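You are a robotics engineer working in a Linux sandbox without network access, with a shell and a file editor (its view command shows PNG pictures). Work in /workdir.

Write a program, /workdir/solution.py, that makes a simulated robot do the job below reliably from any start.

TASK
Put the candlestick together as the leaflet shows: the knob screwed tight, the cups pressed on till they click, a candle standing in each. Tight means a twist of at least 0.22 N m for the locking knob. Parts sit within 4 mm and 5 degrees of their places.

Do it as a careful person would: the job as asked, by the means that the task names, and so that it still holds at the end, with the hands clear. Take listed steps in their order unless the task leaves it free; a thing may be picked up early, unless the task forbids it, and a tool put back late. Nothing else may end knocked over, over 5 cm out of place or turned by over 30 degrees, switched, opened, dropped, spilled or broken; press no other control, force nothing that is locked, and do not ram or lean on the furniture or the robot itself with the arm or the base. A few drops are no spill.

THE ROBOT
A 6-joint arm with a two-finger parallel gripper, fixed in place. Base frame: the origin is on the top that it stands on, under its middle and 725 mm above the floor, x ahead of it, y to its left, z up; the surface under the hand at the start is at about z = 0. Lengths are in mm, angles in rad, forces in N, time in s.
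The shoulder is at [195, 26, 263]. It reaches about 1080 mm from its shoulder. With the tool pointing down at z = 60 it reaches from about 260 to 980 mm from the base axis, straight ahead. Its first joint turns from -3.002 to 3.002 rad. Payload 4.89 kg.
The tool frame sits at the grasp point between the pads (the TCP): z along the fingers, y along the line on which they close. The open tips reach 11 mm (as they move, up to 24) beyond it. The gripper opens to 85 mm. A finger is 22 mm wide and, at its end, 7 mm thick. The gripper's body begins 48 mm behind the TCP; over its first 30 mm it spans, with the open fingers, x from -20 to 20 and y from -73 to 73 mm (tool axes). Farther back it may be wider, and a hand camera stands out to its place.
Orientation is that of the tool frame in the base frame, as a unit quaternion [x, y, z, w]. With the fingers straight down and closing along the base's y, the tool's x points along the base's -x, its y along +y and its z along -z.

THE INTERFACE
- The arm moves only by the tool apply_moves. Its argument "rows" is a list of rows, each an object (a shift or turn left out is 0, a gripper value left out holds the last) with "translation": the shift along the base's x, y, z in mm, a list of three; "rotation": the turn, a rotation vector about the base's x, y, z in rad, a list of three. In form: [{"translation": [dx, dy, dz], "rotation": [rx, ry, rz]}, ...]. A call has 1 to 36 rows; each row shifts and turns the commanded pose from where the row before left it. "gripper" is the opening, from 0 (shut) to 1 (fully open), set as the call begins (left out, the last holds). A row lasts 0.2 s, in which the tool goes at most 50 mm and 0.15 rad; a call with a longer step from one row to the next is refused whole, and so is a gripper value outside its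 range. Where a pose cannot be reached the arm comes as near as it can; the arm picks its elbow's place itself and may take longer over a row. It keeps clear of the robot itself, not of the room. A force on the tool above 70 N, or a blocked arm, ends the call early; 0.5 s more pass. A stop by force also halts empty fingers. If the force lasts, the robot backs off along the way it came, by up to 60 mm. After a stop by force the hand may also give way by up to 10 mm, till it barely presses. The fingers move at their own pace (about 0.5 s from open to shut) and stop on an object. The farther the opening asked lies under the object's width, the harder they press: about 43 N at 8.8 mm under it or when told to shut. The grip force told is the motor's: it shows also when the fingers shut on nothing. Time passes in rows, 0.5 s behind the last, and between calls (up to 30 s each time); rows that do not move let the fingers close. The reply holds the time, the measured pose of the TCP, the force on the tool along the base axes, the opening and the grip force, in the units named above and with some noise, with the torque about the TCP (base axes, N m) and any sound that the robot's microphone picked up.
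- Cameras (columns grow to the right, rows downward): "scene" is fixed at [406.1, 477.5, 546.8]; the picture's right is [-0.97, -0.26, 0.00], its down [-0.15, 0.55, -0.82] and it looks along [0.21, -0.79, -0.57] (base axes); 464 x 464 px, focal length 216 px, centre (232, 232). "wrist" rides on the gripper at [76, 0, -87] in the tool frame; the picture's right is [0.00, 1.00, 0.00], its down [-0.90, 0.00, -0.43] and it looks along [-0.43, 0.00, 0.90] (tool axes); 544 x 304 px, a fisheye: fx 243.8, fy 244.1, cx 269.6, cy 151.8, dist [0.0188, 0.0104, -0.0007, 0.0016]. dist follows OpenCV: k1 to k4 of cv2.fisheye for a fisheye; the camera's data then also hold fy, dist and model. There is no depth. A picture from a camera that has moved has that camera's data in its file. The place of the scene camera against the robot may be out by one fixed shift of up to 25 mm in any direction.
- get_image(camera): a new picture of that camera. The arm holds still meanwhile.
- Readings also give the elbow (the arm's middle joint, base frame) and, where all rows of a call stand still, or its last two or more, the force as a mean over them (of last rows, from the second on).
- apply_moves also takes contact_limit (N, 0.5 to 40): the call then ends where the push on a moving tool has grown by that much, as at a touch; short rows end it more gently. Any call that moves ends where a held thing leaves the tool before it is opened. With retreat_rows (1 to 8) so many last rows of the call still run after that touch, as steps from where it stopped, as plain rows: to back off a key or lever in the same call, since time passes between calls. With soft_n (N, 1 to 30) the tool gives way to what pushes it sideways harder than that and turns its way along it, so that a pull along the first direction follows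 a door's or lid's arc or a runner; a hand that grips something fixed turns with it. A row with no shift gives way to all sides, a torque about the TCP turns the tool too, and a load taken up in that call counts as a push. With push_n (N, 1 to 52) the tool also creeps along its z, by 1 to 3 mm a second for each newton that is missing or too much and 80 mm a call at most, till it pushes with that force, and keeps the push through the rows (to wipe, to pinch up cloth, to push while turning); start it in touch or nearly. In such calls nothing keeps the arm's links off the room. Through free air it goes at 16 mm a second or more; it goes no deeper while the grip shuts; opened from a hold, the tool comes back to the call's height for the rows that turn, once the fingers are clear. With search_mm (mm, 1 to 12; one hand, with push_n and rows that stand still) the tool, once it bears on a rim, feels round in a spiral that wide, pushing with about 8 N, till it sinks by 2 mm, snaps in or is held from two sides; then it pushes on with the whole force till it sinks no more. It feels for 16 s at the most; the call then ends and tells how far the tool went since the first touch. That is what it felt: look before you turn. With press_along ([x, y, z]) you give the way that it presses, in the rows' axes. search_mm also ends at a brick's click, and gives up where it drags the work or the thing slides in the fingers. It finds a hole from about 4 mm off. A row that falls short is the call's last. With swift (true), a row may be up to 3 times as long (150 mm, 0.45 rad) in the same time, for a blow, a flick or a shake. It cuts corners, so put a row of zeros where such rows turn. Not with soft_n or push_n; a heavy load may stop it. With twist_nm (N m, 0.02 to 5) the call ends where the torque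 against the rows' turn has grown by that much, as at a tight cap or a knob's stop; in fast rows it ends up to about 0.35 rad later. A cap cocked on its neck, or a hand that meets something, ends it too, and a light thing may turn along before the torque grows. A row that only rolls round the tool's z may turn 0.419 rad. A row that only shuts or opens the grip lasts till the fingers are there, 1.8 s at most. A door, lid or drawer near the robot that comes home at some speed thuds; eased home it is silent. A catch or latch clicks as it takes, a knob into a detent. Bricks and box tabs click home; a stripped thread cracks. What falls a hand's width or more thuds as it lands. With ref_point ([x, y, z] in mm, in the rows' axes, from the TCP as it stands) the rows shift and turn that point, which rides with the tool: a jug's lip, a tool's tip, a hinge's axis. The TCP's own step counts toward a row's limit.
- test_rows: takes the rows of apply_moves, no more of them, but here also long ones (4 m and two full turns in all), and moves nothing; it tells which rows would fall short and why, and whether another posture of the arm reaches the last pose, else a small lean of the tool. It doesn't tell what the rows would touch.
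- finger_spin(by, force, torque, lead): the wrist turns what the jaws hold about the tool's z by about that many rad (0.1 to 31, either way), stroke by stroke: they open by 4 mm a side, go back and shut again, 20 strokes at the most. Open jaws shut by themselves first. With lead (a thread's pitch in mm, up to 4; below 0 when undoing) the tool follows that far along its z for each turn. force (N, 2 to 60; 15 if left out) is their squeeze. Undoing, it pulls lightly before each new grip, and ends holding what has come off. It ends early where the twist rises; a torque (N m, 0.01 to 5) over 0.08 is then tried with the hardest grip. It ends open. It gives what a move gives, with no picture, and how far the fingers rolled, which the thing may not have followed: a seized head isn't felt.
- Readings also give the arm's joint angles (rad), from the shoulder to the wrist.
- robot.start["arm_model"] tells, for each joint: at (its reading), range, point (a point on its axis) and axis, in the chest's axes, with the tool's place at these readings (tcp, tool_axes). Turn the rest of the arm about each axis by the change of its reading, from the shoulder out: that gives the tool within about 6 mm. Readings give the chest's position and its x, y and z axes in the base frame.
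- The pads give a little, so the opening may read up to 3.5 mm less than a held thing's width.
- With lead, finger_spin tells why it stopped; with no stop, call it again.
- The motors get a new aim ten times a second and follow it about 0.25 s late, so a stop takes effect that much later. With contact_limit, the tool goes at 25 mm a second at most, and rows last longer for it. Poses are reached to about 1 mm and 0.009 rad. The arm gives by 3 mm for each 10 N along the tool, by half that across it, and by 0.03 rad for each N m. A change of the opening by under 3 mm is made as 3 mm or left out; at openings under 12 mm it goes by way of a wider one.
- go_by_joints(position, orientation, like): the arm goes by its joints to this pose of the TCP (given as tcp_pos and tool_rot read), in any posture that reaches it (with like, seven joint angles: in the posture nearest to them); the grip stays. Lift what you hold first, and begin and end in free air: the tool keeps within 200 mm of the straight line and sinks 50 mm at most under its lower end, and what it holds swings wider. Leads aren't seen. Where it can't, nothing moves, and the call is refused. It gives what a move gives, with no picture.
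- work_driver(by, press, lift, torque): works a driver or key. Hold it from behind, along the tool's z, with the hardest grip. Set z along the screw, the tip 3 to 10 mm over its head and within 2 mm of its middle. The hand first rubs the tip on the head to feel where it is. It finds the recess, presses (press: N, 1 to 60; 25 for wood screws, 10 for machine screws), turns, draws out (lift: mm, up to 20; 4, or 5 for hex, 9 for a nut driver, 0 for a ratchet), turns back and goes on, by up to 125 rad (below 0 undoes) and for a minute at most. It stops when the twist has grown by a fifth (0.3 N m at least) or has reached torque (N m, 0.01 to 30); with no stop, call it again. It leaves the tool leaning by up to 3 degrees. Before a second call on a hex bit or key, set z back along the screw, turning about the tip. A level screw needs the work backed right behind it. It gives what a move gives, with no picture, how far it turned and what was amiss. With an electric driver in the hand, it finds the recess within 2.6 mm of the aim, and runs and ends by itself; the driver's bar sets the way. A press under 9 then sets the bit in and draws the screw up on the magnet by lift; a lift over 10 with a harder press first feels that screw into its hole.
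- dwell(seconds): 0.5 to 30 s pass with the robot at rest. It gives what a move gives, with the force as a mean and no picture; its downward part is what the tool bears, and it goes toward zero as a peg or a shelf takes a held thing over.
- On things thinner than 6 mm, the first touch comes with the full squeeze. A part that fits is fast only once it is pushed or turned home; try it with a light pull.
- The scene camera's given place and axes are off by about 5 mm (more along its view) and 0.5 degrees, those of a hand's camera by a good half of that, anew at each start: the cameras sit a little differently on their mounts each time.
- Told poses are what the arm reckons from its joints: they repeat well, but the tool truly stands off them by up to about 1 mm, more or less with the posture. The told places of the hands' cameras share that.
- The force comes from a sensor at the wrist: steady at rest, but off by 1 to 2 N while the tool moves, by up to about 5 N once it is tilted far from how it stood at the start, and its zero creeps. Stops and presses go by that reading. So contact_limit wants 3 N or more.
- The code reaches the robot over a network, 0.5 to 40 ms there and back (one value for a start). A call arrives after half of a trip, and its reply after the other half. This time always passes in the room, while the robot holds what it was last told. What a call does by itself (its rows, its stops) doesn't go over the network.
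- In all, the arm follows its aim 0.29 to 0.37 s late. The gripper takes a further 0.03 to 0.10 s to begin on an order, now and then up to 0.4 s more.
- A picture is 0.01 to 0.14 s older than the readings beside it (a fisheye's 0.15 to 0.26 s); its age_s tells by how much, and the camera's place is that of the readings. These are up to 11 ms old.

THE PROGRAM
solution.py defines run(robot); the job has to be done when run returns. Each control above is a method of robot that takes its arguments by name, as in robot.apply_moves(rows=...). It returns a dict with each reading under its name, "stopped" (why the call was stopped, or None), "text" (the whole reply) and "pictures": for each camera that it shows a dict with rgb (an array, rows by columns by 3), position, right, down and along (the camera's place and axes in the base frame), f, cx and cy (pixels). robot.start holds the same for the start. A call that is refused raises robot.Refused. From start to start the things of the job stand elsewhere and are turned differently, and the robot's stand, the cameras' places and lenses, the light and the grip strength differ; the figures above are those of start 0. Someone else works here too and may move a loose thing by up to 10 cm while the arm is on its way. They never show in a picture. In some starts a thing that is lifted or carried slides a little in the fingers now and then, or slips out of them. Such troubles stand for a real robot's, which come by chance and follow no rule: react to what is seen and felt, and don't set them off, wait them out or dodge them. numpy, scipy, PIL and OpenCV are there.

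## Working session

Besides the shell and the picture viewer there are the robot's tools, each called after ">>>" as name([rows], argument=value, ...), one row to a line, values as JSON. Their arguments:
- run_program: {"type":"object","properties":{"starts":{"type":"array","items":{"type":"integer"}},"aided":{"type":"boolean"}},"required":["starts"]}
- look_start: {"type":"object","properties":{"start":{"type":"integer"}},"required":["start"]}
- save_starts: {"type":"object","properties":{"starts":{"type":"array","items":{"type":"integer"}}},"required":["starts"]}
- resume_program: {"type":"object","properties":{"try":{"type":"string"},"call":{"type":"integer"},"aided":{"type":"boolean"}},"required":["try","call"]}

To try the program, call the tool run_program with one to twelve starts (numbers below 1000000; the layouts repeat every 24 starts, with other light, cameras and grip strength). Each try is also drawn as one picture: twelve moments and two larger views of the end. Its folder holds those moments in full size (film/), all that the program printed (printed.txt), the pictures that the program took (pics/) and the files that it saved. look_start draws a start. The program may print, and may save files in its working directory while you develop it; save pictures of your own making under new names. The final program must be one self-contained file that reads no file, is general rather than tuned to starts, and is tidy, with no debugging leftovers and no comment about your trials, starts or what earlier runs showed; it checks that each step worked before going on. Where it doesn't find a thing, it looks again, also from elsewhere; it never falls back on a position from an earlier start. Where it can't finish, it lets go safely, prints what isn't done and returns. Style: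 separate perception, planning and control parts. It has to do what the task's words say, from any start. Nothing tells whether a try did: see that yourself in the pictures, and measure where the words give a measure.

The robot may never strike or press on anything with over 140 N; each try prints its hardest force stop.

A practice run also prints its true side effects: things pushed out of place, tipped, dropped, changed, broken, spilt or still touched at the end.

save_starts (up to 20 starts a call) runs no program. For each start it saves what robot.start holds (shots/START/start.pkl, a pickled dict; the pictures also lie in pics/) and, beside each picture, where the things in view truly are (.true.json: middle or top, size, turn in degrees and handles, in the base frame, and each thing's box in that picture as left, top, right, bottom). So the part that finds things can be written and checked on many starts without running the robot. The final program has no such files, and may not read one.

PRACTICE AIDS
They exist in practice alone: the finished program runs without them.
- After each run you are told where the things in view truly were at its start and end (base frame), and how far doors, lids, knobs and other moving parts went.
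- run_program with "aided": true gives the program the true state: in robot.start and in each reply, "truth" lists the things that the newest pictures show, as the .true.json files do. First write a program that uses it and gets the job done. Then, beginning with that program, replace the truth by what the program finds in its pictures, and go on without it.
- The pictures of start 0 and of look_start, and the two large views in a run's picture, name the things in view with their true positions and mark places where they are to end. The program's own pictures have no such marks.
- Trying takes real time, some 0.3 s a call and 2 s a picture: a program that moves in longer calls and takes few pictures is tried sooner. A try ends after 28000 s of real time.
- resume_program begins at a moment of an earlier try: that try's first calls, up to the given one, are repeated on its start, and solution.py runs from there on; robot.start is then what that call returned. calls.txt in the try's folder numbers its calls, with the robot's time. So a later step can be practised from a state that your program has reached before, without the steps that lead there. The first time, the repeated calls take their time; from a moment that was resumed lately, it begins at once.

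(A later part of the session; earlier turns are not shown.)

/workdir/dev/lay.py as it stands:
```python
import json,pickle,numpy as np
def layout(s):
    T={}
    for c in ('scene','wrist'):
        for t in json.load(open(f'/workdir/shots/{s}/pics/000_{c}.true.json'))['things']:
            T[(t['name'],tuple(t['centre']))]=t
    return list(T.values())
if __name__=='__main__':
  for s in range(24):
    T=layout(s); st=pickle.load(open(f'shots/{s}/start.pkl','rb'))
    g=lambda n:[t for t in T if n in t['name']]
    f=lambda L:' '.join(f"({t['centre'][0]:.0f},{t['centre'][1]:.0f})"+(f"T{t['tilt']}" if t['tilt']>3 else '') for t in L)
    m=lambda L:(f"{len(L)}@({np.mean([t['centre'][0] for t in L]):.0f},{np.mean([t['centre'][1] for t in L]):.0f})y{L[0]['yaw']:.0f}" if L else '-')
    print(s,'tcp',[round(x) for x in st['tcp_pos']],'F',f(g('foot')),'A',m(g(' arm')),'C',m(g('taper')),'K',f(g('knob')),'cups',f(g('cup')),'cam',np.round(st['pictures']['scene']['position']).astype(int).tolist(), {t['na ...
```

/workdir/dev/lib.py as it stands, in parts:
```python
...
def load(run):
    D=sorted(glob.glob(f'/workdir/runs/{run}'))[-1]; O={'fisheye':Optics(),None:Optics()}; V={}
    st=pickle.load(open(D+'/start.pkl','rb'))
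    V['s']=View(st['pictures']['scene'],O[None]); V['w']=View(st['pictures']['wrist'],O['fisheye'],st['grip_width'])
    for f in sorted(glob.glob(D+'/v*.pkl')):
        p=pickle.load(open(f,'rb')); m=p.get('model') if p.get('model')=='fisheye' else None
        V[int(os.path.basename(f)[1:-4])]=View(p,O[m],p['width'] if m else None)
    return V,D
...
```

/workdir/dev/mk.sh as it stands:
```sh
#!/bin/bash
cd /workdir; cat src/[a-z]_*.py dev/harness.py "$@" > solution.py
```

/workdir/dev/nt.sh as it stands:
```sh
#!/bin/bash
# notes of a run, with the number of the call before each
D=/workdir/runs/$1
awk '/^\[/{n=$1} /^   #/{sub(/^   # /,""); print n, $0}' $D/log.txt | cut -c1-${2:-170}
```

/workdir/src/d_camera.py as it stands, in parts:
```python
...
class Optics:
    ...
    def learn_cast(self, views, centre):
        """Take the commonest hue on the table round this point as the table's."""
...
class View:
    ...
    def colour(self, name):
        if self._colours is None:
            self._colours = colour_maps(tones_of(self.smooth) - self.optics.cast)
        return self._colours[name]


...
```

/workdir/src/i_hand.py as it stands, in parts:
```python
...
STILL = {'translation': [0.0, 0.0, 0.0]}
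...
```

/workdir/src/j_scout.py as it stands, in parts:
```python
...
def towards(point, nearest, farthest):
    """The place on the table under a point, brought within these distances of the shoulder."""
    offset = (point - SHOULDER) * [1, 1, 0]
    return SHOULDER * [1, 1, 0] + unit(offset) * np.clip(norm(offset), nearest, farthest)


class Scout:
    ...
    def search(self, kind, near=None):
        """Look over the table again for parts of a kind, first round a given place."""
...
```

```bash
cd /workdir; cat > dev/chk.py <<'E'
import sys,re,glob
for D in sorted(glob.glob(f'/workdir/runs/{sys.argv[1]}*')):
    L=open(D+'/log.txt').read().split('\n')
    heard=[re.search(r'heard:[^|]*',l).group(0) for l in L if 'heard:' in l]
    snaps=sum('snap' in h or 'click' in h for h in heard); other=[h for h in heard if not('snap' in h or 'click' in h)]
    spin=[re.search(r'stopped=(.*?)(\||$)',l).group(1)[:110] for l in L if 'finger_spin' in l]
    N=[l[5:] for l in L if l.startswith('   # ')]
    q=lambda key,i:[float(n.split()[i]) for n in N if n.startswith(key)]
    ins=sum(n.startswith('insert') for n in N)
    F=max(max(abs(float(x)) for x in re.search(r'F=\[(.*?)\]',l).group(1).split(',')) for l in L if ' F=[' in l)
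    print(D.split('/')[-1],'snaps',snaps,'other',other,'inserts',ins,'exam',sum(n.startswith('examined') for n in N),'down',sum(n.startswith('put down') for n in N),'foot',len(q('foot',4)),'minq held %.2f carrier %.2f confirm %.2f'%(min(q('held',2),default=0),min(q('carrier',2),default=0),min(q('confirm',3),default=0)),'Fmax',F,'knob',q('knob',1),[n[8:] for n in N if n.startswith('SETBACK')])
    if '-v' in sys.argv: print('    ',spin)
E
python3 dev/chk.py 026 -v; grep finger_spin runs/026_start221/log.txt | cut -c1-700
```

```text
026_start219 snaps 4 other [] inserts 13 exam 0 down 0 foot 1 minq held 0.69 carrier 0.76 confirm 0.76 Fmax 23.7 knob [1.71] []
     ['the twist at the wrist rose to the torque asked for mean force: [0.11, -0.62, -0.46] ']
026_start221 snaps 4 other [] inserts 13 exam 1 down 2 foot 1 minq held 0.75 carrier 0.76 confirm 0.74 Fmax 25.7 knob [1.18] []
     ['the twist at the wrist rose to the torque asked for mean force: [-0.84, -0.09, 0.79] ']
026_start223 snaps 4 other [] inserts 13 exam 0 down 0 foot 1 minq held 0.70 carrier 0.77 confirm 0.70 Fmax 26.4 knob [0.69] []
     ['the twist at the wrist rose to the torque asked for mean force: [0.25, -0.32, 0.58] ']
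026_start228 snaps 4 other [] inserts 13 exam 2 down 2 foot 1 minq held 0.61 carrier 0.71 confirm 0.73 Fmax 23.8 knob [1.72] ['the cup is not where it was']
     ['the twist at the wrist rose to the torque asked for mean force: [-0.18, 0.37, -0.23] ']
026_start231 snaps 4 other [] inserts 13 exam 1 down 0 foot 1 minq held 0.58 carrier 0.56 confirm 0.70 Fmax 24.4 knob [1.92] []
     ['the twist at the wrist rose to the torque asked for mean force: [-0.21, -0.15, 0.14] ']
026_start232 snaps 4 other [] inserts 14 exam 2 down 1 foot 1 minq held 0.68 carrier 0.59 confirm 0.73 Fmax 20.3 knob [0.67] []
     ['the twist at the wrist rose to the torque asked for mean force: [0.85, 0.41, -0.85] ']
026_start237 snaps 4 other [] inserts 13 exam 3 down 2 foot 1 minq held 0.54 carrier 0.74 confirm 0.77 Fmax 25.4 knob [2.02] []
     ['the twist at the wrist rose to the torque asked for mean force: [-0.47, -0.14, 0.07] ']
026_start238 snaps 4 other [] inserts 13 exam 0 down 0 foot 1 minq held 0.78 carrier 0.65 confirm 0.77 Fmax 24.3 knob [1.38] []
     ['the twist at the wrist rose to the torque asked for mean force: [0.75, -0.7, -0.07] ']
[146] t=283.0 finger_spin 0 {'by': 12, 'force': 20, 'torque': 0.3, 'lead': 1.25} p=[292.2, -449.0, 137.8] R=[0.96, 0.28, 0.002, 0.0] q=[-1.365, 0.295] F=[-0.7, -0.2, 0.7] M=[0.04, -0.11, 0.01] w=48.0 g=0.1 stopped=the twist at the wrist rose to the torque asked for mean force: [-0.84, -0.09, 0.79] | fingers rolled: 0.14 | strokes: 2 | stopped: the twist at the wrist rose to the torque asked for
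```

View /workdir/runs/026_start228/film.png

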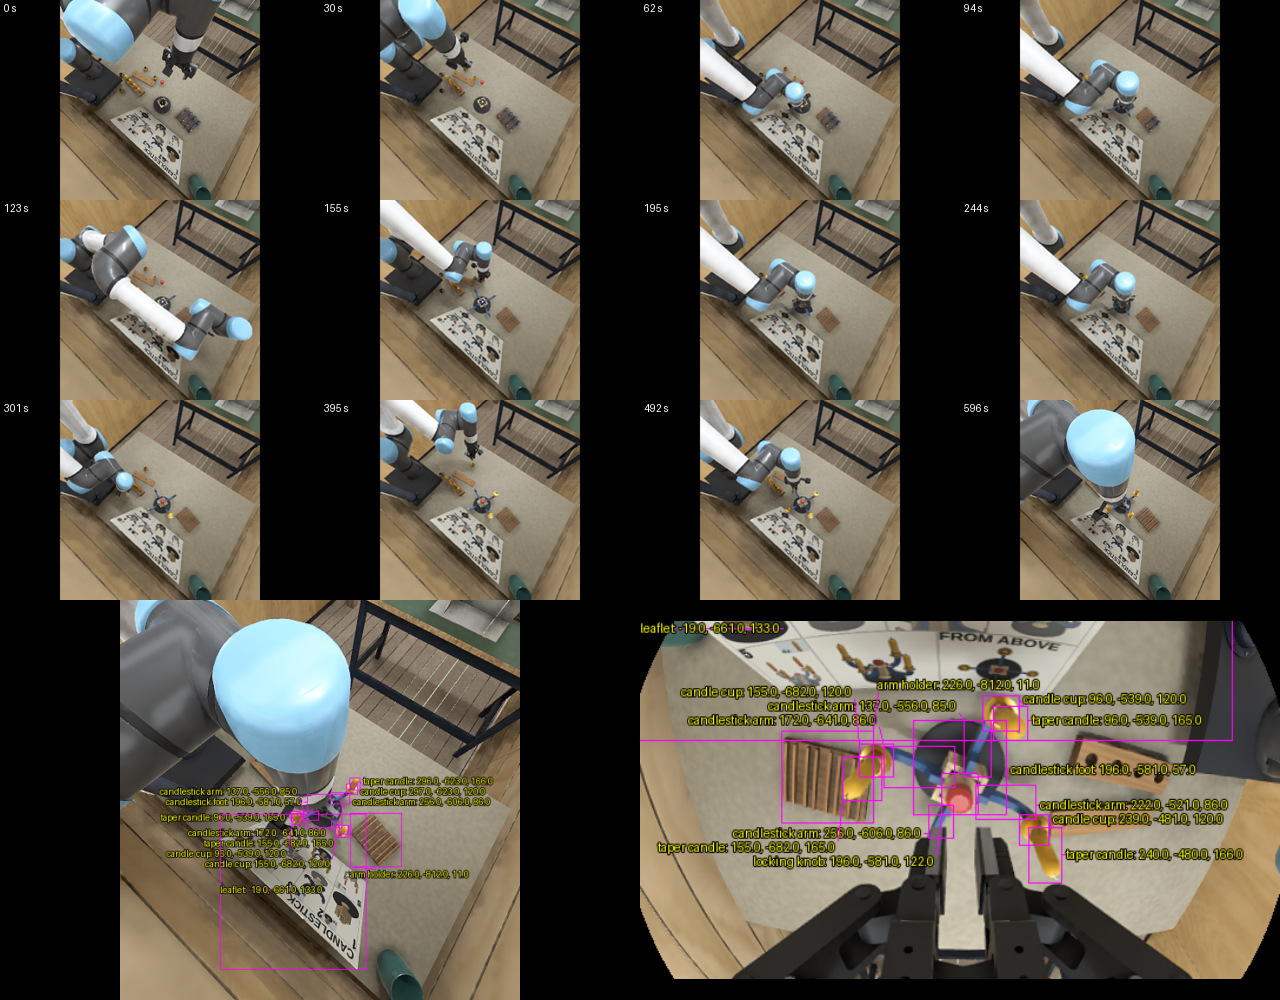

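```bash
cd /workdir; grep -n "finger_spin" runs/026_start221/calls.txt runs/026_start223/calls.txt | cut -c1-200; cat > dev/knobtest.py <<'E'


def run(robot):
    def yaws():
        T = robot.get_image(camera='wrist')['truth']
        return [(t['name'][-4:], t['yaw']) for t in T if 'knob' in t['name'] or 'foot' in t['name']]
    r = robot.apply_moves(rows=[STILL]*3)
    print('open', r['torque'], yaws())
    r = robot.apply_moves(rows=[STILL]*4, gripper=0.2)
    print('shut', r['torque'], r['grip_width'], yaws())
    for k in range(14):
        r = robot.apply_moves(rows=[{'rotation': [0, 0, -0.006]}, STILL, STILL])
        print(k, r['torque'][2], yaws() if k % 2 else '')
E
dev/mk.sh dev/knobtest.py
```

```text
runs/026_start221/calls.txt:146:146 283.0 s finger_spin
runs/026_start223/calls.txt:131:131 260.3 s finger_spin
```

>>> resume_program(try="026_start223", call=131, aided=true)

```text
start 223: the program ran to its end; ended at 281 s after 25 calls; force stops 0; side effects: cs knob is still touched; picture: runs/027_start223/film.png
truly, at the start (base frame, mm): candlestick foot middle [328.0, -365.0, 57.0], turned -126.0 degrees; candlestick arm middle [361.0, -89.0, 40.0], turned -16.0 degrees; taper candle middle [402.0, -549.0, 54.0], turned -89.0 degrees; candlestick arm middle [350.0, -130.0, 40.0], turned -16.0 degrees; taper candle middle [403.0, -599.0, 54.0], turned -89.0 degrees; candlestick arm middle [339.0, -170.0, 40.0], turned -16.0 degrees; taper candle middle [404.0, -649.0, 54.0], turned -89.0 degrees; candlestick arm middle [327.0, -210.0, 40.0], turned -16.0 degrees; taper candle middle [405.0, -699.0, 54.0], turned -89.0 degrees; candle cup middle [107.0, -605.0, 18.0], turned -88.0 degrees; candle cup middle [89.0,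 -348.0, 18.0], turned -89.0 degrees; candle cup middle [184.0, -758.0, 18.0], turned -23.0 degrees; candle cup middle [370.0, -764.0, 18.0], turned 83.0 degrees; locking knob middle [155.0, -391.0, 20.0], turned 66.0 degrees; leaflet middle [573.0, -339.0, 133.0], turned -89.0 degrees; arm holder middle [344.0, -150.0, 11.0], turned -106.0 degrees
truly, at the end (base frame, mm): candlestick foot middle [328.0, -364.0, 57.0], turned -126.0 degrees; candlestick arm middle [275.0, -327.0, 86.0], turned 144.0 degrees; taper candle middle [402.0, -549.0, 54.0], turned -89.0 degrees; candlestick arm middle [290.0, -417.0, 86.0], turned -126.0 degrees; taper candle middle [403.0, -599.0, 54.0], turned -89.0 degrees; candlestick arm middle [366.0, -312.0, 86.0], turned 54.0 degrees; taper candle middle [404.0, -649.0, 54.0], turned -89.0 degrees; candlestick arm middle [380.0, -403.0, 86.0], turned -36.0 degrees; taper candle middle [405.0, -699.0, 54.0], turned -89.0 degrees; candle cup middle [107.0, -605.0, 18.0], turned -88.0 degrees; candle cup middle [89.0, -348.0, 18.0], turned -89.0 degrees; candle cup middle [184.0, -758.0, 18.0], turned -23.0 degrees; candle cup middle [370.0, -764.0, 18.0], turned 83.0 degrees; locking knob middle [328.0, -364.0, 122.0], turned -111.0 degrees; leaflet middle [573.0, -339.0, 133.0], turned -89.0 degrees; arm holder middle [343.0, -151.0, 11.0], turned -105.0 degrees
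open [0.01, -0.01, -0.01] [('foot', -126.0), ('knob', -108.0)]
shut [-0.08, -0.08, -0.1] 31.5 [('foot', -126.0), ('knob', -108.0)]
0 0.01 
1 0.13 [('foot', -126.0), ('knob', -108.0)]
2 0.13 
3 0.34 [('foot', -126.0), ('knob', -108.0)]
4 0.2 
5 0.33 [('foot', -126.0), ('knob', -109.0)]
6 0.2 
7 0.33 [('foot', -126.0), ('knob', -109.0)]
8 0.22 
9 0.37 [('foot', -126.0), ('knob', -110.0)]
10 0.38 
11 0.24 [('foot', -126.0), ('knob', -110.0)]
12 0.36 
13 0.39 [('foot', -126.0), ('knob', -111.0)]
```

```bash
cd /workdir; for s in 221 228 232 237; do echo == $s; dev/nt.sh 026_start$s 130 | grep -B4 -A2 "put down" | grep -v "at grip"; done; dev/nt.sh 026_start228 130 | grep -B3 -A8 SETBACK; dev/mk.sh
```

```text
== 221
[84] confirm arm 0 0.79 [-1.3 -0.9 1.1] 1.21
[87] pick knob (0 11 -10 None 32.30) 70 0.89 [1.2 -2.6 0.3] [328.4 -2.9 19.2]
[93] held knob 0.84 [-0.4 -0.0 0.0] [-0.0 0.1 -0.0]
[95] put down knob 0.00 [0.1 -0.4 -0.2]
[100] pick knob (0 11 0 None 32.30) 2 0.80 [-0.0 0.1 -0.3] [100.0 -700.0 19.6]
--
[206] examined cup 0.69 [188.3 -820.7 15.9] 50.71
[209] pick cup (0 10 40 None 26.90) 91 0.63 [-0.7 -1.1 -0.2] [188.3 -820.7 16.9]
[215] held cup 0.78 [2.3 -0.1 4.6] [0.1 -1.2 -0.0]
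[217] put down cup 0.00 [0.3 -0.3 -0.6]
[222] pick cup (0 10 0 None 26.90) 1 0.70 [1.7 -0.7 -0.1] [130.0 -640.0 17.6]
== 228
[146] insert cup 1.78 [0.3 -1.0] [-0.2 -0.5 0.5]
[155] pick cup (0 10 -30 None 26.90) 87 0.86 [-0.2 -1.3 0.2] [81.8 -240.7 17.4]
[161] held cup 0.61 [0.2 0.0 0.5] [0.0 0.1 0.0]
[163] put down cup 0.00 [-0.1 0.3 -0.1]
[168] pick cup (0 10 0 None 26.90) 1 0.66 [0.3 0.7 -0.1] [430.0 -520.0 17.6]
--
[236] insert cup 0.85 [-1.0 -0.3] [-0.4 -0.2 2.9]
[247] pick cup (0 10 30 None 26.90) 81 0.60 [0.3 0.4 -0.3] [187.1 -134.7 17.6]
[253] held cup 0.74 [-1.7 0.1 0.7] [0.1 0.0 -0.1]
[255] put down cup 0.00 [0.4 -0.5 -0.3]
[260] pick cup (0 10 0 None 26.90) 1 0.85 [2.0 -0.0 0.0] [430.0 -520.0 17.6]
== 232
[84] confirm arm 1 0.75 [-2.9 -1.6 1.4] 2.10
[87] pick knob (0 11 -30 None 32.30) 89 0.88 [0.6 0.5 0.3] [153.1 -250.3 19.0]
[93] held knob 0.81 [0.0 -0.0 -0.2] [0.0 0.1 0.0]
[95] put down knob 0.00 [0.8 -0.6 -0.2]
[100] pick knob (0 11 0 None 32.30) 2 0.76 [0.5 -0.5 -0.3] [490.0 140.0 19.6]
== 237
[82] confirm arm 0 0.88 [-3.2 -0.2 1.6] 1.97
[85] pick knob (0 11 -20 None 32.30) 77 0.92 [0.8 -0.2 -0.0] [207.5 -195.6 19.5]
[91] held knob 0.88 [0.4 0.1 0.1] [-0.1 0.0 -0.0]
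[93] put down knob 0.00 [-0.1 -0.0 -0.0]
[98] pick knob (0 11 0 None 32.30) 0 0.77 [0.3 -1.0 -0.2] [520.0 20.0 19.5]
--
[197] examined cup 0.69 [551.6 -707.8 15.0] 51.93
[200] pick cup (0 10 50 None 26.90) 92 0.65 [-0.3 0.3 -0.1] [551.6 -707.8 16.8]
[206] held cup 0.54 [0.6 0.0 -0.4] [0.1 -0.0 -0.1]
[208] put down cup 0.00 [0.3 0.1 0.6]
[213] pick cup (0 10 0 None 26.90) 1 0.74 [0.3 -0.1 0.0] [520.0 20.0 17.6]
[186] pick cup (0 10 0 None 26.90) 2 0.00 [-2.3 -0.5 -0.0] [365.5 -264.0 17.6]
[195] holder 0.71 [-0.7 0.2 -0.3]
[195] examined cup 0.46 [434.4 -287.0 22.4] 138.04
[195] SETBACK the cup is not where it was
[213] spot candle ((0.63 (176.00 -322.00 54.00) True) (0.62 (170.00 -371.00 54.00) True) (0.61 (183.00 -273.00 54.00) True) (0.60 
[213] spot cup ((0.68 (187.00 -135.00 18.00) True) (0.20 (435.00 -283.00 18.00) False))
[222] examined cup 0.64 [436.9 -286.7 16.4] 2.36
[225] pick cup (0 10 0 None 26.90) 0 0.72 [0.3 0.3 -0.2] [436.9 -286.7 17.6]
[226] at grip [-0.2 -0.5 -0.5]
[231] held cup 0.77 [-0.9 0.1 8.2] [-0.0 -1.3 -0.0]
[231] carrier 1 0.77 [1.0 -0.5 -1.4] [-0.1 -1.0 -0.2]
[234] held cup 0.78 [0.0 -0.0 -0.0] [-0.0 -0.0 -0.0]
```

>>> run_program(starts=[240,241,242,244,246,249,250,254])

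```text
start 240: the program ran to its end; ended at 538 s after 282 calls; force stops 0; side effects: none; picture: runs/028_start240/film.png
truly, at the start (base frame, mm): candlestick foot middle [384.0, -146.0, 57.0], turned 83.0 degrees; candlestick arm middle [282.0, 136.0, 40.0], turned 55.0 degrees; taper candle middle [624.0, -106.0, 54.0], turned -22.0 degrees; candlestick arm middle [317.0, 112.0, 40.0], turned 55.0 degrees; taper candle middle [670.0, -124.0, 54.0], turned -22.0 degrees; candlestick arm middle [351.0, 87.0, 40.0], turned 55.0 degrees; taper candle middle [717.0, -143.0, 54.0], turned -22.0 degrees; candlestick arm middle [385.0, 63.0, 40.0], turned 55.0 degrees; taper candle middle [763.0, -162.0, 54.0], turned -22.0 degrees; candle cup middle [618.0, -3.0, 18.0], turned 160.0 degrees; candle cup middle [562.0, -308.0, 18.0], turned -136.0 degrees; candle cup middle [786.0, -327.0, 18.0], turned -59.0 degrees; candle cup middle [614.0, -366.0, 18.0], turned 137.0 degrees; locking knob middle [473.0, -274.0, 20.0], turned 138.0 degrees; leaflet middle [654.0, 184.0, 133.0], turned -44.0 degrees; candle holder middle [693.0, -134.0, 14.0], turned -22.0 degrees
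truly, at the end (base frame, mm): candlestick foot middle [384.0, -146.0, 57.0], turned 83.0 degrees; candlestick arm middle [319.0, -138.0, 86.0], turned 173.0 degrees; taper candle middle [369.0, -255.0, 165.0], turned -59.0 degrees; candlestick arm middle [375.0, -210.0, 85.0], turned -97.0 degrees; taper candle middle [492.0, -161.0, 165.0], turned -29.0 degrees; candlestick arm middle [392.0, -82.0, 85.0], turned 82.0 degrees; taper candle middle [399.0, -38.0, 165.0], turned -29.0 degrees; candlestick arm middle [448.0, -155.0, 85.0], turned -8.0 degrees; taper candle middle [275.0, -132.0, 166.0], turned -57.0 degrees; candle cup middle [492.0, -161.0, 120.0], turned -162.0 degrees; candle cup middle [369.0, -254.0, 120.0], turned -174.0 degrees; candle cup middle [275.0, -132.0, 120.0], turned 144.0 degrees; candle cup middle [399.0, -38.0, 120.0], turned -124.0 degrees; locking knob middle [384.0, -146.0, 122.0], turned -71.0 degrees; cup holder middle [654.0, -279.0, 12.0], turned -45.0 degrees
The candlestick is put together.

start 241: the program ran to its end; ended at 614 s after 346 calls; force stops 0; side effects: none; picture: runs/028_start241/film.png
truly, at the start (base frame, mm): candlestick foot middle [266.0, -587.0, 57.0], turned -55.0 degrees; candlestick arm middle [239.0, -853.0, 40.0], turned 176.0 degrees; taper candle middle [175.0, -379.0, 54.0], turned 116.0 degrees; candlestick arm middle [242.0, -811.0, 40.0], turned 176.0 degrees; taper candle middle [153.0, -334.0, 54.0], turned 116.0 degrees; candlestick arm middle [245.0, -769.0, 40.0], turned 176.0 degrees; taper candle middle [131.0, -289.0, 54.0], turned 116.0 degrees; candlestick arm middle [248.0, -727.0, 40.0], turned 176.0 degrees; candle cup middle [320.0, -244.0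, 18.0], turned -94.0 degrees; candle cup middle [166.0, -142.0, 18.0], turned -66.0 degrees; candle cup middle [377.0, -231.0, 18.0], turned 168.0 degrees; candle cup middle [389.0, -301.0, 18.0], turned -81.0 degrees; locking knob middle [108.0, -953.0, 20.0], turned 153.0 degrees
truly, at the end (base frame, mm): candlestick foot middle [266.0, -587.0, 57.0], turned -54.0 degrees; candlestick arm middle [319.0, -549.0, 86.0], turned 36.0 degrees; taper candle middle [354.0, -523.0, 166.0], turned 137.0 degrees; candlestick arm middle [303.0, -640.0, 86.0], turned -56.0 degrees; taper candle middle [177.0, -650.0, 165.0], turned 109.0 degrees; candlestick arm middle [228.0, -534.0, 86.0], turned 126.0 degrees; taper candle middle [328.0, -676.0, 165.0], turned 137.0 degrees; candlestick arm middle [214.0, -624.0, 86.0], turned -145.0 degrees; taper candle middle [202.0, -498.0, 166.0], turned 137.0 degrees; candle cup middle [355.0, -523.0, 120.0], turned -104.0 degrees; candle cup middle [202.0, -498.0, 120.0], turned 163.0 degrees; candle cup middle [328.0, -677.0, 120.0], turned -76.0 degrees; locking knob middle [266.0, -587.0, 122.0], turned 142.0 degrees; arm holder middle [244.0, -790.0, 11.0], turned 86.0 degrees; leaflet middle [-67.0, -514.0, 133.0], turned 90.0 degrees; cup holder middle [273.0, -332.0, 12.0], turned 99.0 degrees
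Setback: the grip on the cup is 15 mm wide.
The candlestick is put together.

start 242: the program ran to its end; ended at 469 s after 265 calls; force stops 0; side effects: none; picture: runs/028_start242/film.png
truly, at the start (base frame, mm): candlestick foot middle [530.0, -298.0, 57.0], turned 106.0 degrees; candlestick arm middle [841.0, -224.0, 40.0], turned -120.0 degrees; taper candle middle [385.0, -338.0, 54.0], turned 171.0 degrees; candlestick arm middle [804.0, -204.0, 40.0], turned -120.0 degrees; taper candle middle [336.0, -330.0, 54.0], turned 171.0 degrees; candlestick arm middle [768.0, -183.0, 40.0], turned -120.0 degrees; taper candle middle [287.0, -322.0, 54.0], turned 171.0 degrees; candlestick arm middle [731.0, -162.0, 40.0], turned -120.0 degrees; taper candle middle [237.0, -314.0, 54.0], turned 171.0 degrees; candle cup middle [168.0, -428.0, 18.0], turned 85.0 degrees; candle cup middle [578.0, -131.0, 18.0], turned 145.0 degrees; candle cup middle [453.0, -160.0, 18.0], turned 139.0 degrees; candle cup middle [298.0, -422.0, 18.0], turned 23.0 degrees; locking knob middle [695.0, -428.0, 20.0], turned 2.0 degrees; candle holder middle [311.0, -326.0, 14.0], turned 171.0 degrees; cup holder middle [290.0, -215.0, 12.0], turned 180.0 degrees
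truly, at the end (base frame, mm): candlestick foot middle [530.0, -298.0, 57.0], turned 106.0 degrees; candlestick arm middle [514.0, -236.0, 85.0], turned 105.0 degrees; taper candle middle [562.0, -402.0, 165.0], turned -173.0 degrees; candlestick arm middle [592.0, -280.0, 86.0], turned 16.0 degrees; taper candle middle [636.0, -268.0, 165.0], turned -158.0 degrees; candlestick arm middle [549.0, -360.0, 85.0], turned -73.0 degrees; taper candle middle [426.0, -329.0, 166.0], turned -173.0 degrees; candlestick arm middle [468.0, -317.0, 86.0], turned -164.0 degrees; taper candle middle [502.0, -193.0, 165.0], turned -143.0 degrees; candle cup middle [502.0, -193.0, 120.0], turned -124.0 degrees; candle cup middle [426.0, -329.0, 120.0], turned 146.0 degrees; candle cup middle [562.0, -403.0, 120.0], turned -175.0 degrees; candle cup middle [635.0, -267.0, 120.0], turned 114.0 degrees; locking knob middle [530.0, -298.0, 122.0], turned -33.0 degrees; leaflet middle [565.0, -575.0, 133.0], turned -180.0 degrees; candle holder middle [311.0, -326.0, 14.0], turned 171.0 degrees
The candlestick is put together.

start 244: the program ran to its end; ended at 628 s after 362 calls; force stops 0; side effects: none; picture: runs/028_start244/film.png
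truly, at the start (base frame, mm): candlestick foot middle [290.0, -300.0, 57.0], turned -165.0 degrees; candlestick arm middle [374.0, -16.0, 40.0], turned -18.0 degrees; taper candle middle [353.0, -458.0, 54.0], turned -90.0 degrees; candlestick arm middle [361.0, -55.0, 40.0], turned -18.0 degrees; taper candle middle [353.0, -508.0, 54.0], turned -90.0 degrees; candlestick arm middle [348.0, -95.0, 40.0], turned -18.0 degrees; taper candle middle [353.0, -558.0, 54.0], turned -90.0 degrees; candlestick arm middle [335.0, -135.0, 40.0], turned -18.0 degrees; taper candle middle [353.0, -608.0, 54.0], turned -90.0 degrees; candle cup middle [305.0, -480.0, 20.0], turned -90.0 degrees; candle cup middle [426.0, -664.0, 18.0], turned 67.0 degrees; candle cup middle [87.0, -360.0, 18.0], turned -96.0 degrees; candle cup middle [197.0, -726.0, 18.0], turned 78.0 degrees; locking knob middle [129.0, -449.0, 20.0], turned 153.0 degrees; candle holder middle [353.0, -533.0, 14.0], turned -90.0 degrees; cup holder middle [237.0, -592.0, 12.0], turned -88.0 degrees
truly, at the end (base frame, mm): candlestick foot middle [289.0, -298.0, 57.0], turned -165.0 degrees; candlestick arm middle [273.0, -236.0, 85.0], turned 105.0 degrees; taper candle middle [395.0, -270.0, 165.0], turned -74.0 degrees; candlestick arm middle [227.0, -315.0, 85.0], turned -165.0 degrees; taper candle middle [318.0, -404.0, 166.0], turned -89.0 degrees; candlestick arm middle [352.0, -281.0, 86.0], turned 14.0 degrees; taper candle middle [184.0, -326.0, 165.0], turned -105.0 degrees; candlestick arm middle [306.0, -360.0, 86.0], turned -75.0 degrees; taper candle middle [260.0, -192.0, 165.0], turned -105.0 degrees; candle cup middle [395.0, -270.0, 120.0], turned 34.0 degrees; candle cup middle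 [184.0, -327.0, 120.0], turned 22.0 degrees; candle cup middle [318.0, -403.0, 120.0], turned -36.0 degrees; candle cup middle [261.0, -192.0, 120.0], turned -11.0 degrees; locking knob middle [289.0, -298.0, 122.0], turned -68.0 degrees; leaflet middle [567.0, -374.0, 133.0], turned -90.0 degrees; arm holder middle [354.0, -75.0, 11.0], turned -108.0 degrees
Setback: the knob slipped out of the fingers.
The candlestick is put together.

start 246: the program ran to its end; ended at 618 s after 345 calls; force stops 0; side effects: none; picture: runs/028_start246/film.png
truly, at the start (base frame, mm): candlestick foot middle [599.0, 138.0, 57.0], turned 34.0 degrees; candlestick arm middle [759.0, 376.0, 40.0], turned -12.0 degrees; taper candle middle [479.0, -63.0, 54.0], turned -147.0 degrees; candlestick arm middle [750.0, 335.0, 40.0], turned -12.0 degrees; taper candle middle [437.0, -90.0, 54.0], turned -147.0 degrees; candlestick arm middle [741.0, 294.0, 40.0], turned -12.0 degrees; taper candle middle [395.0, -117.0, 54.0], turned -147.0 degrees; candlestick arm middle [732.0, 253.0, 40.0], turned -12.0 degrees; taper candle middle [353.0, -144.0, 54.0], turned -147.0 degrees; candle cup middle [317.0, 71.0, 18.0], turned 27.0 degrees; candle cup middle [236.0, -143.0, 18.0], turned 104.0 degrees; candle cup middle [430.0, 117.0, 18.0], turned 43.0 degrees; candle cup middle [432.0, -240.0, 18.0], turned 20.0 degrees; locking knob middle [477.0, 236.0, 20.0], turned 166.0 degrees; cup holder middle [328.0, -4.0, 12.0], turned -147.0 degrees
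truly, at the end (base frame, mm): candlestick foot middle [599.0, 138.0, 57.0], turned 34.0 degrees; candlestick arm middle [563.0, 192.0, 86.0], turned 124.0 degrees; taper candle middle [659.0, 47.0, 165.0], turned -129.0 degrees; candlestick arm middle [545.0, 102.0, 86.0], turned -146.0 degrees; taper candle middle [539.0, 229.0, 166.0], turned -98.0 degrees; candlestick arm middle [653.0, 174.0, 86.0], turned 34.0 degrees; taper candle middle [508.0, 77.0, 165.0], turned -116.0 degrees; candlestick arm middle [634.0, 84.0, 85.0], turned -57.0 degrees; taper candle middle [690.0, 198.0, 166.0], turned -83.0 degrees; candle cup middle [659.0, 47.0, 120.0], turned -98.0 degrees; candle cup middle [539.0, 229.0, 120.0], turned -103.0 degrees; candle cup middle [508.0, 77.0, 120.0], turned 18.0 degrees; candle cup middle [690.0, 198.0, 120.0], turned 40.0 degrees; locking knob middle [599.0, 138.0, 122.0], turned 138.0 degrees; leaflet middle [729.0, -86.0, 133.0], turned -124.0 degrees; arm holder middle [745.0, 315.0, 11.0], turned -102.0 degrees
Setback: there is no free way for the arm.
The candlestick is put together.

start 249: the program ran to its end; ended at 492 s after 257 calls; force stops 0; side effects: none; picture: runs/028_start249/film.png
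truly, at the start (base frame, mm): candlestick foot middle [525.0, -45.0, 57.0], turned -178.0 degrees; candlestick arm middle [882.0, -329.0, 40.0], turned -125.0 degrees; taper candle middle [417.0, -347.0, 54.0], turned 174.0 degrees; candlestick arm middle [848.0, -305.0, 40.0], turned -125.0 degrees; taper candle middle [367.0, -342.0, 54.0], turned 174.0 degrees; candlestick arm middle [814.0, -280.0, 40.0], turned -125.0 degrees; taper candle middle [317.0, -337.0, 54.0], turned 174.0 degrees; candlestick arm middle [779.0, -256.0, 40.0], turned -125.0 degrees; taper candle middle [267.0, -332.0, 54.0], turned 174.0 degrees; candle cup middle [650.0, -321.0, 18.0], turned -100.0 degrees; candle cup middle [219.0, -139.0, 18.0], turned 68.0 degrees; candle cup middle [119.0, -298.0, 18.0], turned -77.0 degrees; candle cup middle [196.0, -440.0, 18.0], turned -111.0 degrees; locking knob middle [569.0, -295.0, 20.0], turned -156.0 degrees; leaflet middle [541.0, -539.0, 133.0], turned -176.0 degrees; candle holder middle [342.0, -340.0, 14.0], turned 174.0 degrees
truly, at the end (base frame, mm): candlestick foot middle [525.0, -45.0, 57.0], turned -178.0 degrees; candlestick arm middle [522.0, 20.0, 86.0], turned 92.0 degrees; taper candle middle [520.0, 64.0, 166.0], turned -138.0 degrees; candlestick arm middle [589.0, -42.0, 85.0], turned 2.0 degrees; taper candle middle [634.0, -41.0, 165.0], turned -139.0 degrees; candlestick arm middle [460.0, -48.0, 86.0], turned -177.0 degrees; taper candle middle [532.0, -154.0, 165.0], turned -153.0 degrees; candlestick arm middle [529.0, -109.0, 85.0], turned -86.0 degrees; taper candle middle [416.0, -50.0, 166.0], turned -138.0 degrees; candle cup middle [415.0, -50.0, 120.0], turned -112.0 degrees; candle cup middle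 [531.0, -154.0, 120.0], turned 115.0 degrees; candle cup middle [634.0, -41.0, 120.0], turned 89.0 degrees; candle cup middle [520.0, 64.0, 120.0], turned 56.0 degrees; locking knob middle [525.0, -45.0, 122.0], turned -157.0 degrees; cup holder middle [290.0, -215.0, 12.0], turned 180.0 degrees
The candlestick is put together.

start 250: the program ran to its end; ended at 659 s after 351 calls; force stops 0; side effects: none; picture: runs/028_start250/film.png
truly, at the start (base frame, mm): candlestick foot middle [310.0, -170.0, 57.0], turned -165.0 degrees; candlestick arm middle [348.0, 214.0, 40.0], turned 33.0 degrees; taper candle middle [675.0, -129.0, 54.0], turned -48.0 degrees; candlestick arm middle [371.0, 178.0, 40.0], turned 33.0 degrees; taper candle middle [709.0, -166.0, 54.0], turned -48.0 degrees; candlestick arm middle [394.0, 143.0, 40.0], turned 33.0 degrees; taper candle middle [742.0, -204.0, 54.0], turned -48.0 degrees; candlestick arm middle [416.0, 108.0, 40.0], turned 33.0 degrees; taper candle middle [776.0, -241.0, 54.0], turned -48.0 degrees; candle cup middle [719.0, -358.0, 19.0], turned 95.0 degrees; candle cup middle [624.0, -211.0, 17.0], turned -53.0 degrees; candle cup middle [557.0, -163.0, 18.0], turned 18.0 degrees; candle cup middle [751.0, -83.0, 18.0], turned -1.0 degrees; locking knob middle [253.0, 245.0, 20.0], turned -78.0 degrees; cup holder middle [624.0, -272.0, 12.0], turned -40.0 degrees; candle holder middle [725.0, -185.0, 14.0], turned -48.0 degrees
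truly, at the end (base frame, mm): candlestick foot middle [310.0, -170.0, 57.0], turned -165.0 degrees; candlestick arm middle [293.0, -107.0, 86.0], turned 105.0 degrees; taper candle middle [416.0, -143.0, 165.0], turned -62.0 degrees; candlestick arm middle [247.0, -187.0, 85.0], turned -164.0 degrees; taper candle middle [338.0, -276.0, 165.0], turned -92.0 degrees; candlestick arm middle [327.0, -232.0, 86.0], turned -75.0 degrees; taper candle middle [204.0, -199.0, 165.0], turned 162.0 degrees; candlestick arm middle [372.0, -154.0, 85.0], turned 14.0 degrees; taper candle middle [281.0, -64.0, 166.0], turned -62.0 degrees; candle cup middle [282.0, -64.0, 120.0], turned 150.0 degrees; candle cup middle [416.0, -143.0, 120.0], turned -13.0 degrees; candle cup middle [338.0, -276.0, 120.0], turned -26.0 degrees; candle cup middle [204.0, -199.0, 120.0], turned -89.0 degrees; locking knob middle [310.0, -170.0, 122.0], turned -135.0 degrees; cup holder middle [624.0, -272.0, 12.0], turned -40.0 degrees; arm holder middle [382.0, 161.0, 11.0], turned -57.0 degrees
The candlestick is put together.

start 254: the program ran to its end; ended at 493 s after 260 calls; force stops 0; side effects: none; picture: runs/028_start254/film.png
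truly, at the start (base frame, mm): candlestick foot middle [150.0, -425.0, 57.0], turned -81.0 degrees; candlestick arm middle [354.0, -139.0, 40.0], turned -11.0 degrees; taper candle middle [363.0, -505.0, 54.0], turned -104.0 degrees; candlestick arm middle [345.0, -180.0, 40.0], turned -11.0 degrees; taper candle middle [351.0, -554.0, 54.0], turned -104.0 degrees; candlestick arm middle [337.0, -221.0, 40.0], turned -11.0 degrees; taper candle middle [339.0, -602.0, 54.0], turned -104.0 degrees; candlestick arm middle [329.0, -262.0, 40.0], turned -11.0 degrees; taper candle middle [327.0, -651.0, 54.0], turned -104.0 degrees; candle cup middle [248.0, -820.0, 18.0], turned -9.0 degrees; candle cup middle [132.0, -705.0, 18.0], turned 72.0 degrees; candle cup middle [196.0, -549.0, 32.0], turned -101.0 degrees; candle cup middle [182.0, -818.0, 18.0], turned 32.0 degrees; locking knob middle [204.0, -298.0, 20.0], turned 102.0 degrees; leaflet middle [563.0, -507.0, 133.0], turned -91.0 degrees; candle holder middle [345.0, -578.0, 14.0], turned -104.0 degrees
truly, at the end (base frame, mm): candlestick foot middle [151.0, -424.0, 57.0], turned -81.0 degrees; candlestick arm middle [140.0, -360.0, 86.0], turned 99.0 degrees; taper candle middle [168.0, -532.0, 165.0], turned -125.0 degrees; candlestick arm middle [87.0, -436.0, 85.0], turned -170.0 degrees; taper candle middle [259.0, -409.0, 165.0], turned -110.0 degrees; candlestick arm middle [161.0, -488.0, 86.0], turned -81.0 degrees; taper candle middle [133.0, -316.0, 166.0], turned -124.0 degrees; candlestick arm middle [214.0, -415.0, 85.0], turned 8.0 degrees; taper candle middle [43.0, -444.0, 165.0], turned -139.0 degrees; candle cup middle [43.0, -444.0, 120.0], turned 91.0 degrees; candle cup middle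 [259.0, -408.0, 120.0], turned 172.0 degrees; candle cup middle [168.0, -532.0, 120.0], turned -31.0 degrees; candle cup middle [133.0, -317.0, 120.0], turned 133.0 degrees; locking knob middle [151.0, -424.0, 122.0], turned -139.0 degrees; cup holder middle [213.0, -656.0, 12.0], turned -87.0 degrees; candle holder middle [345.0, -578.0, 14.0], turned -104.0 degrees
The candlestick is put together.
```

```bash
cd /workdir; python3 dev/chk.py 028; for s in 241 244 246; do echo == $s; dev/nt.sh 028_start$s 150 | grep -v "no way\|at grip" | grep -B4 -A9 SETBACK; done;  dev/nt.sh 028_start246 150 | grep -c "no way"; grep "\] test" runs/028_start*/log.txt | grep -v "every row" | cut -c1-260 | head -20
```

```text
028_start240 snaps 4 other [] inserts 13 exam 1 down 1 foot 1 minq held 0.60 carrier 0.63 confirm 0.74 Fmax 3.8 knob [1.31] []
028_start241 snaps 4 other [] inserts 15 exam 3 down 2 foot 1 minq held 0.57 carrier 0.68 confirm 0.66 Fmax 23.9 knob [1.24] ['the grip on the cup is 15 mm wide']
028_start242 snaps 4 other [] inserts 13 exam 0 down 0 foot 1 minq held 0.78 carrier 0.58 confirm 0.69 Fmax 24.3 knob [1.6] []
028_start244 snaps 4 other [] inserts 13 exam 5 down 3 foot 1 minq held 0.66 carrier 0.69 confirm 0.74 Fmax 4.7 knob [1.55] ['the knob slipped out of the fingers']
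028_start246 snaps 4 other [] inserts 13 exam 1 down 1 foot 4 minq held 0.66 carrier 0.50 confirm 0.70 Fmax 24.4 knob [1.11] ['there is no free way for the arm']
028_start249 snaps 4 other [] inserts 13 exam 0 down 0 foot 1 minq held 0.68 carrier 0.60 confirm 0.71 Fmax 22.0 knob [1.37] []
028_start250 snaps 4 other [] inserts 13 exam 4 down 3 foot 1 minq held 0.50 carrier 0.72 confirm 0.73 Fmax 25.6 knob [1.56] []
028_start254 snaps 4 other [] inserts 13 exam 0 down 0 foot 1 minq held 0.66 carrier 0.57 confirm 0.74 Fmax 22.4 knob [1.16] []
== 241
[239] held cup 0.65 [-1.4 -0.2 0.2] [-0.0 -0.1 0.0]
[239] carrier 2 0.78 [-1.6 -0.7 -0.1] [-0.1 0.2 0.5]
[241] insert cup 1.02 [0.1 -1.1] [-0.7 -0.5 2.2]
[250] pick cup (0 10 -30 None 26.90) 83 0.82 [0.7 -1.1 0.4] [165.3 -140.5 17.2]
[252] SETBACK the grip on the cup is 15 mm wide
[264] examined cup 0.68 [224.2 -122.5 15.3] 3.03
[267] pick cup (0 10 -20 None 26.90) 18 0.66 [-0.2 0.1 0.0] [224.2 -122.5 17.6]
[273] held cup 0.69 [-0.0 -0.2 -1.6] [0.0 -0.2 0.0]
[273] carrier 1 0.68 [-0.4 0.3 -0.1] [0.1 -0.0 0.3]
[275] insert cup 10.80 [0.0 -0.1] [0.0 -0.2 0.1]
[276] pushed 1.90 [0.6 -0.4] [1.9 0.1 -1.0]
[282] pick candle (0 20 0 None 19.80) 2 0.91 [-0.0 -1.3 0.5] [174.0 -377.6 53.6]
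[288] held candle 0.85 [1.1 -0.0 -0.2] [0.0 -0.0 0.0]
[288] carrier 0 0.72 [-0.3 0.3 -0.2] [0.6 0.5 0.0]
== 244
[107] held knob 0.73 [-0.8 0.1 19.4] [-0.1 -0.8 0.0]
[107] carrier 0 0.91 [-0.3 -0.2 -0.0] [0.0 -0.0 0.1]
[110] held knob 0.77 [0.1 -0.1 -0.2] [0.0 -0.0 0.0]
[110] carrier 0 0.92 [0.1 0.2 0.0] [0.0 -0.0 -0.2]
[112] SETBACK the knob slipped out of the fingers
[124] examined knob 0.83 [290.1 -299.8 128.9] 0.07
[127] pick knob (0 11 0 None 32.30) 60 0.83 [-0.3 -0.2 -0.1] [290.1 -299.8 128.9]
[133] held knob 0.83 [0.2 0.1 -0.4] [-0.0 0.2 -0.0]
[133] carrier 0 0.96 [-0.1 2.7 -0.0] [0.0 -0.0 0.3]
[135] insert knob 8.45 [0.4 -0.6] [1.0 -0.2 1.0]
[173] knob 1.55
[178] pick cup (0 10 10 None 26.90) 12 0.69 [0.4 -0.1 1.0] [86.8 -359.7 16.7]
[184] held cup 0.66 [-0.7 0.1 0.7] [-0.0 -0.1 0.0]
[184] carrier 3 0.82 [0.8 -0.6 -1.4] [0.2 -0.7 0.4]
== 246
[7] leaflet ([840.6 -228.6] 103.70)
[16] foot [595.0 160.0 0.0] 0.48 [599.1 138.4 -0.0] [3.4 0.3 -8.4]
[28] foot [600.0 145.0 0.0] 0.49 [599.1 138.9 -0.2] [3.6 0.8 -8.6]
[28] SETBACK there is no free way for the arm
[38] leaflet ([753.9 -81.8] -34.32)
[47] foot [600.0 140.0 0.0] 0.93 [599.3 137.8 -0.6] [3.0 0.1 -6.8]
[56] spot arm ((0.44 (741.00 295.00 40.00) True) (0.42 (732.00 253.00 40.00) True) (0.37 (750.00 336.00 40.00) True) (0.33 (759.00 377.00 40.00) True)
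[56] spot candle ((0.65 (353.00 -145.00 54.00) True) (0.56 (437.00 -90.00 54.00) True) (0.55 (395.00 -117.00 54.00) True) (0.55 (479.00 -63.00 54.00) 
[56] spot knob ((0.72 (477.00 236.00 19.00) True))
[56] spot cup ((0.55 (432.00 -239.00 17.00) True) (0.51 (237.00 -144.00 17.00) True) (0.43 (431.00 117.00 17.00) True) (0.28 (323.00 71.00 18.00) Fals
[59] pick arm (45 20 0 0 10.00) 15 0.79 [-0.2 -0.5 -0.1] [732.4 253.4 40.0]
[65] held arm 0.84 [-0.2 -0.1 0.4] [-0.1 0.1 -0.0]
[65] carrier 3 0.90 [-0.0 0.5 0.0] [-0.0 0.0 -0.0]
6
```

```bash
cd /workdir/dev; cat mont.py vw.py; python3 - <<'E'
from lib import *
V,D=load('028_start246'); ks=list(V); print(ks[:12])
ims=[]
start=towards(V[ks[2]].tool[:3,3],400,430)
V['w'].optics.learn_cast([V[k] for k in ks[2:4]],towards(start,0,300)); V['s'].optics.learn_cast([V['s']],towards(start,0,300))
print(V['w'].optics.cast,V['s'].optics.cast)
rows=[]
for k in ks[:4]:
    v=V[k]; a=cv2.resize(v.rgb[...,::-1],(544,304)); b=cv2.resize(cv2.cvtColor((255*v.colour('paper')).astype(np.uint8),cv2.COLOR_GRAY2BGR),(544,304))
    rows.append(np.hstack([a,b]))
cv2.imwrite('/workdir/view/a.png',np.vstack(rows))
E
```

```text
import cv2, numpy as np, sys
def mont(files, cols, out, scale=1, labels=None):
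    ims=[cv2.imread(f) if isinstance(f,str) else f for f in files]
    ims=[cv2.resize(i,None,fx=scale,fy=scale,interpolation=cv2.INTER_CUBIC) for i in ims]
    h=max(i.shape[0] for i in ims); w=max(i.shape[1] for i in ims)
    rows=(len(ims)+cols-1)//cols
    M=np.zeros((rows*h,cols*w,3),np.uint8)
    for k,i in enumerate(ims):
        r,c=divmod(k,cols); M[r*h:r*h+i.shape[0],c*w:c*w+i.shape[1]]=i
        if labels: cv2.putText(M,str(labels[k]),(c*w+4,r*h+16),0,0.55,(0,255,255),2)
    cv2.imwrite(out,M)
if __name__=='__main__':
    mont(sys.argv[4:],int(sys.argv[1]),sys.argv[3],float(sys.argv[2]),[f.split('/')[-1][:3] for f in sys.argv[4:]])
import sys,pickle,glob,cv2,numpy as np
sys.path.insert(0,'/workdir/dev')
from mont import mont
# usage: vw.py run cols scale x0 y0 x1 y1 n...
run=glob.glob(f'/workdir/runs/{sys.argv[1]}*')[0]; cols,sc=int(sys.argv[2]),float(sys.argv[3]); x0,y0,x1,y1=map(int,sys.argv[4:8])
mont([np.ascontiguousarray(pickle.load(open(f'{run}/v{int(n):03d}.pkl','rb'))['rgb'][y0:y1,x0:x1,::-1][::-1,::-1]) for n in sys.argv[8:]],cols,'/workdir/view/a.png',sc,sys.argv[8:])
['s', 'w', 4, 7, 10, 13, 16, 19, 22, 25, 28, 35]
[0.03 0.11 0.  ] [0.02 0.08 0.  ]
```

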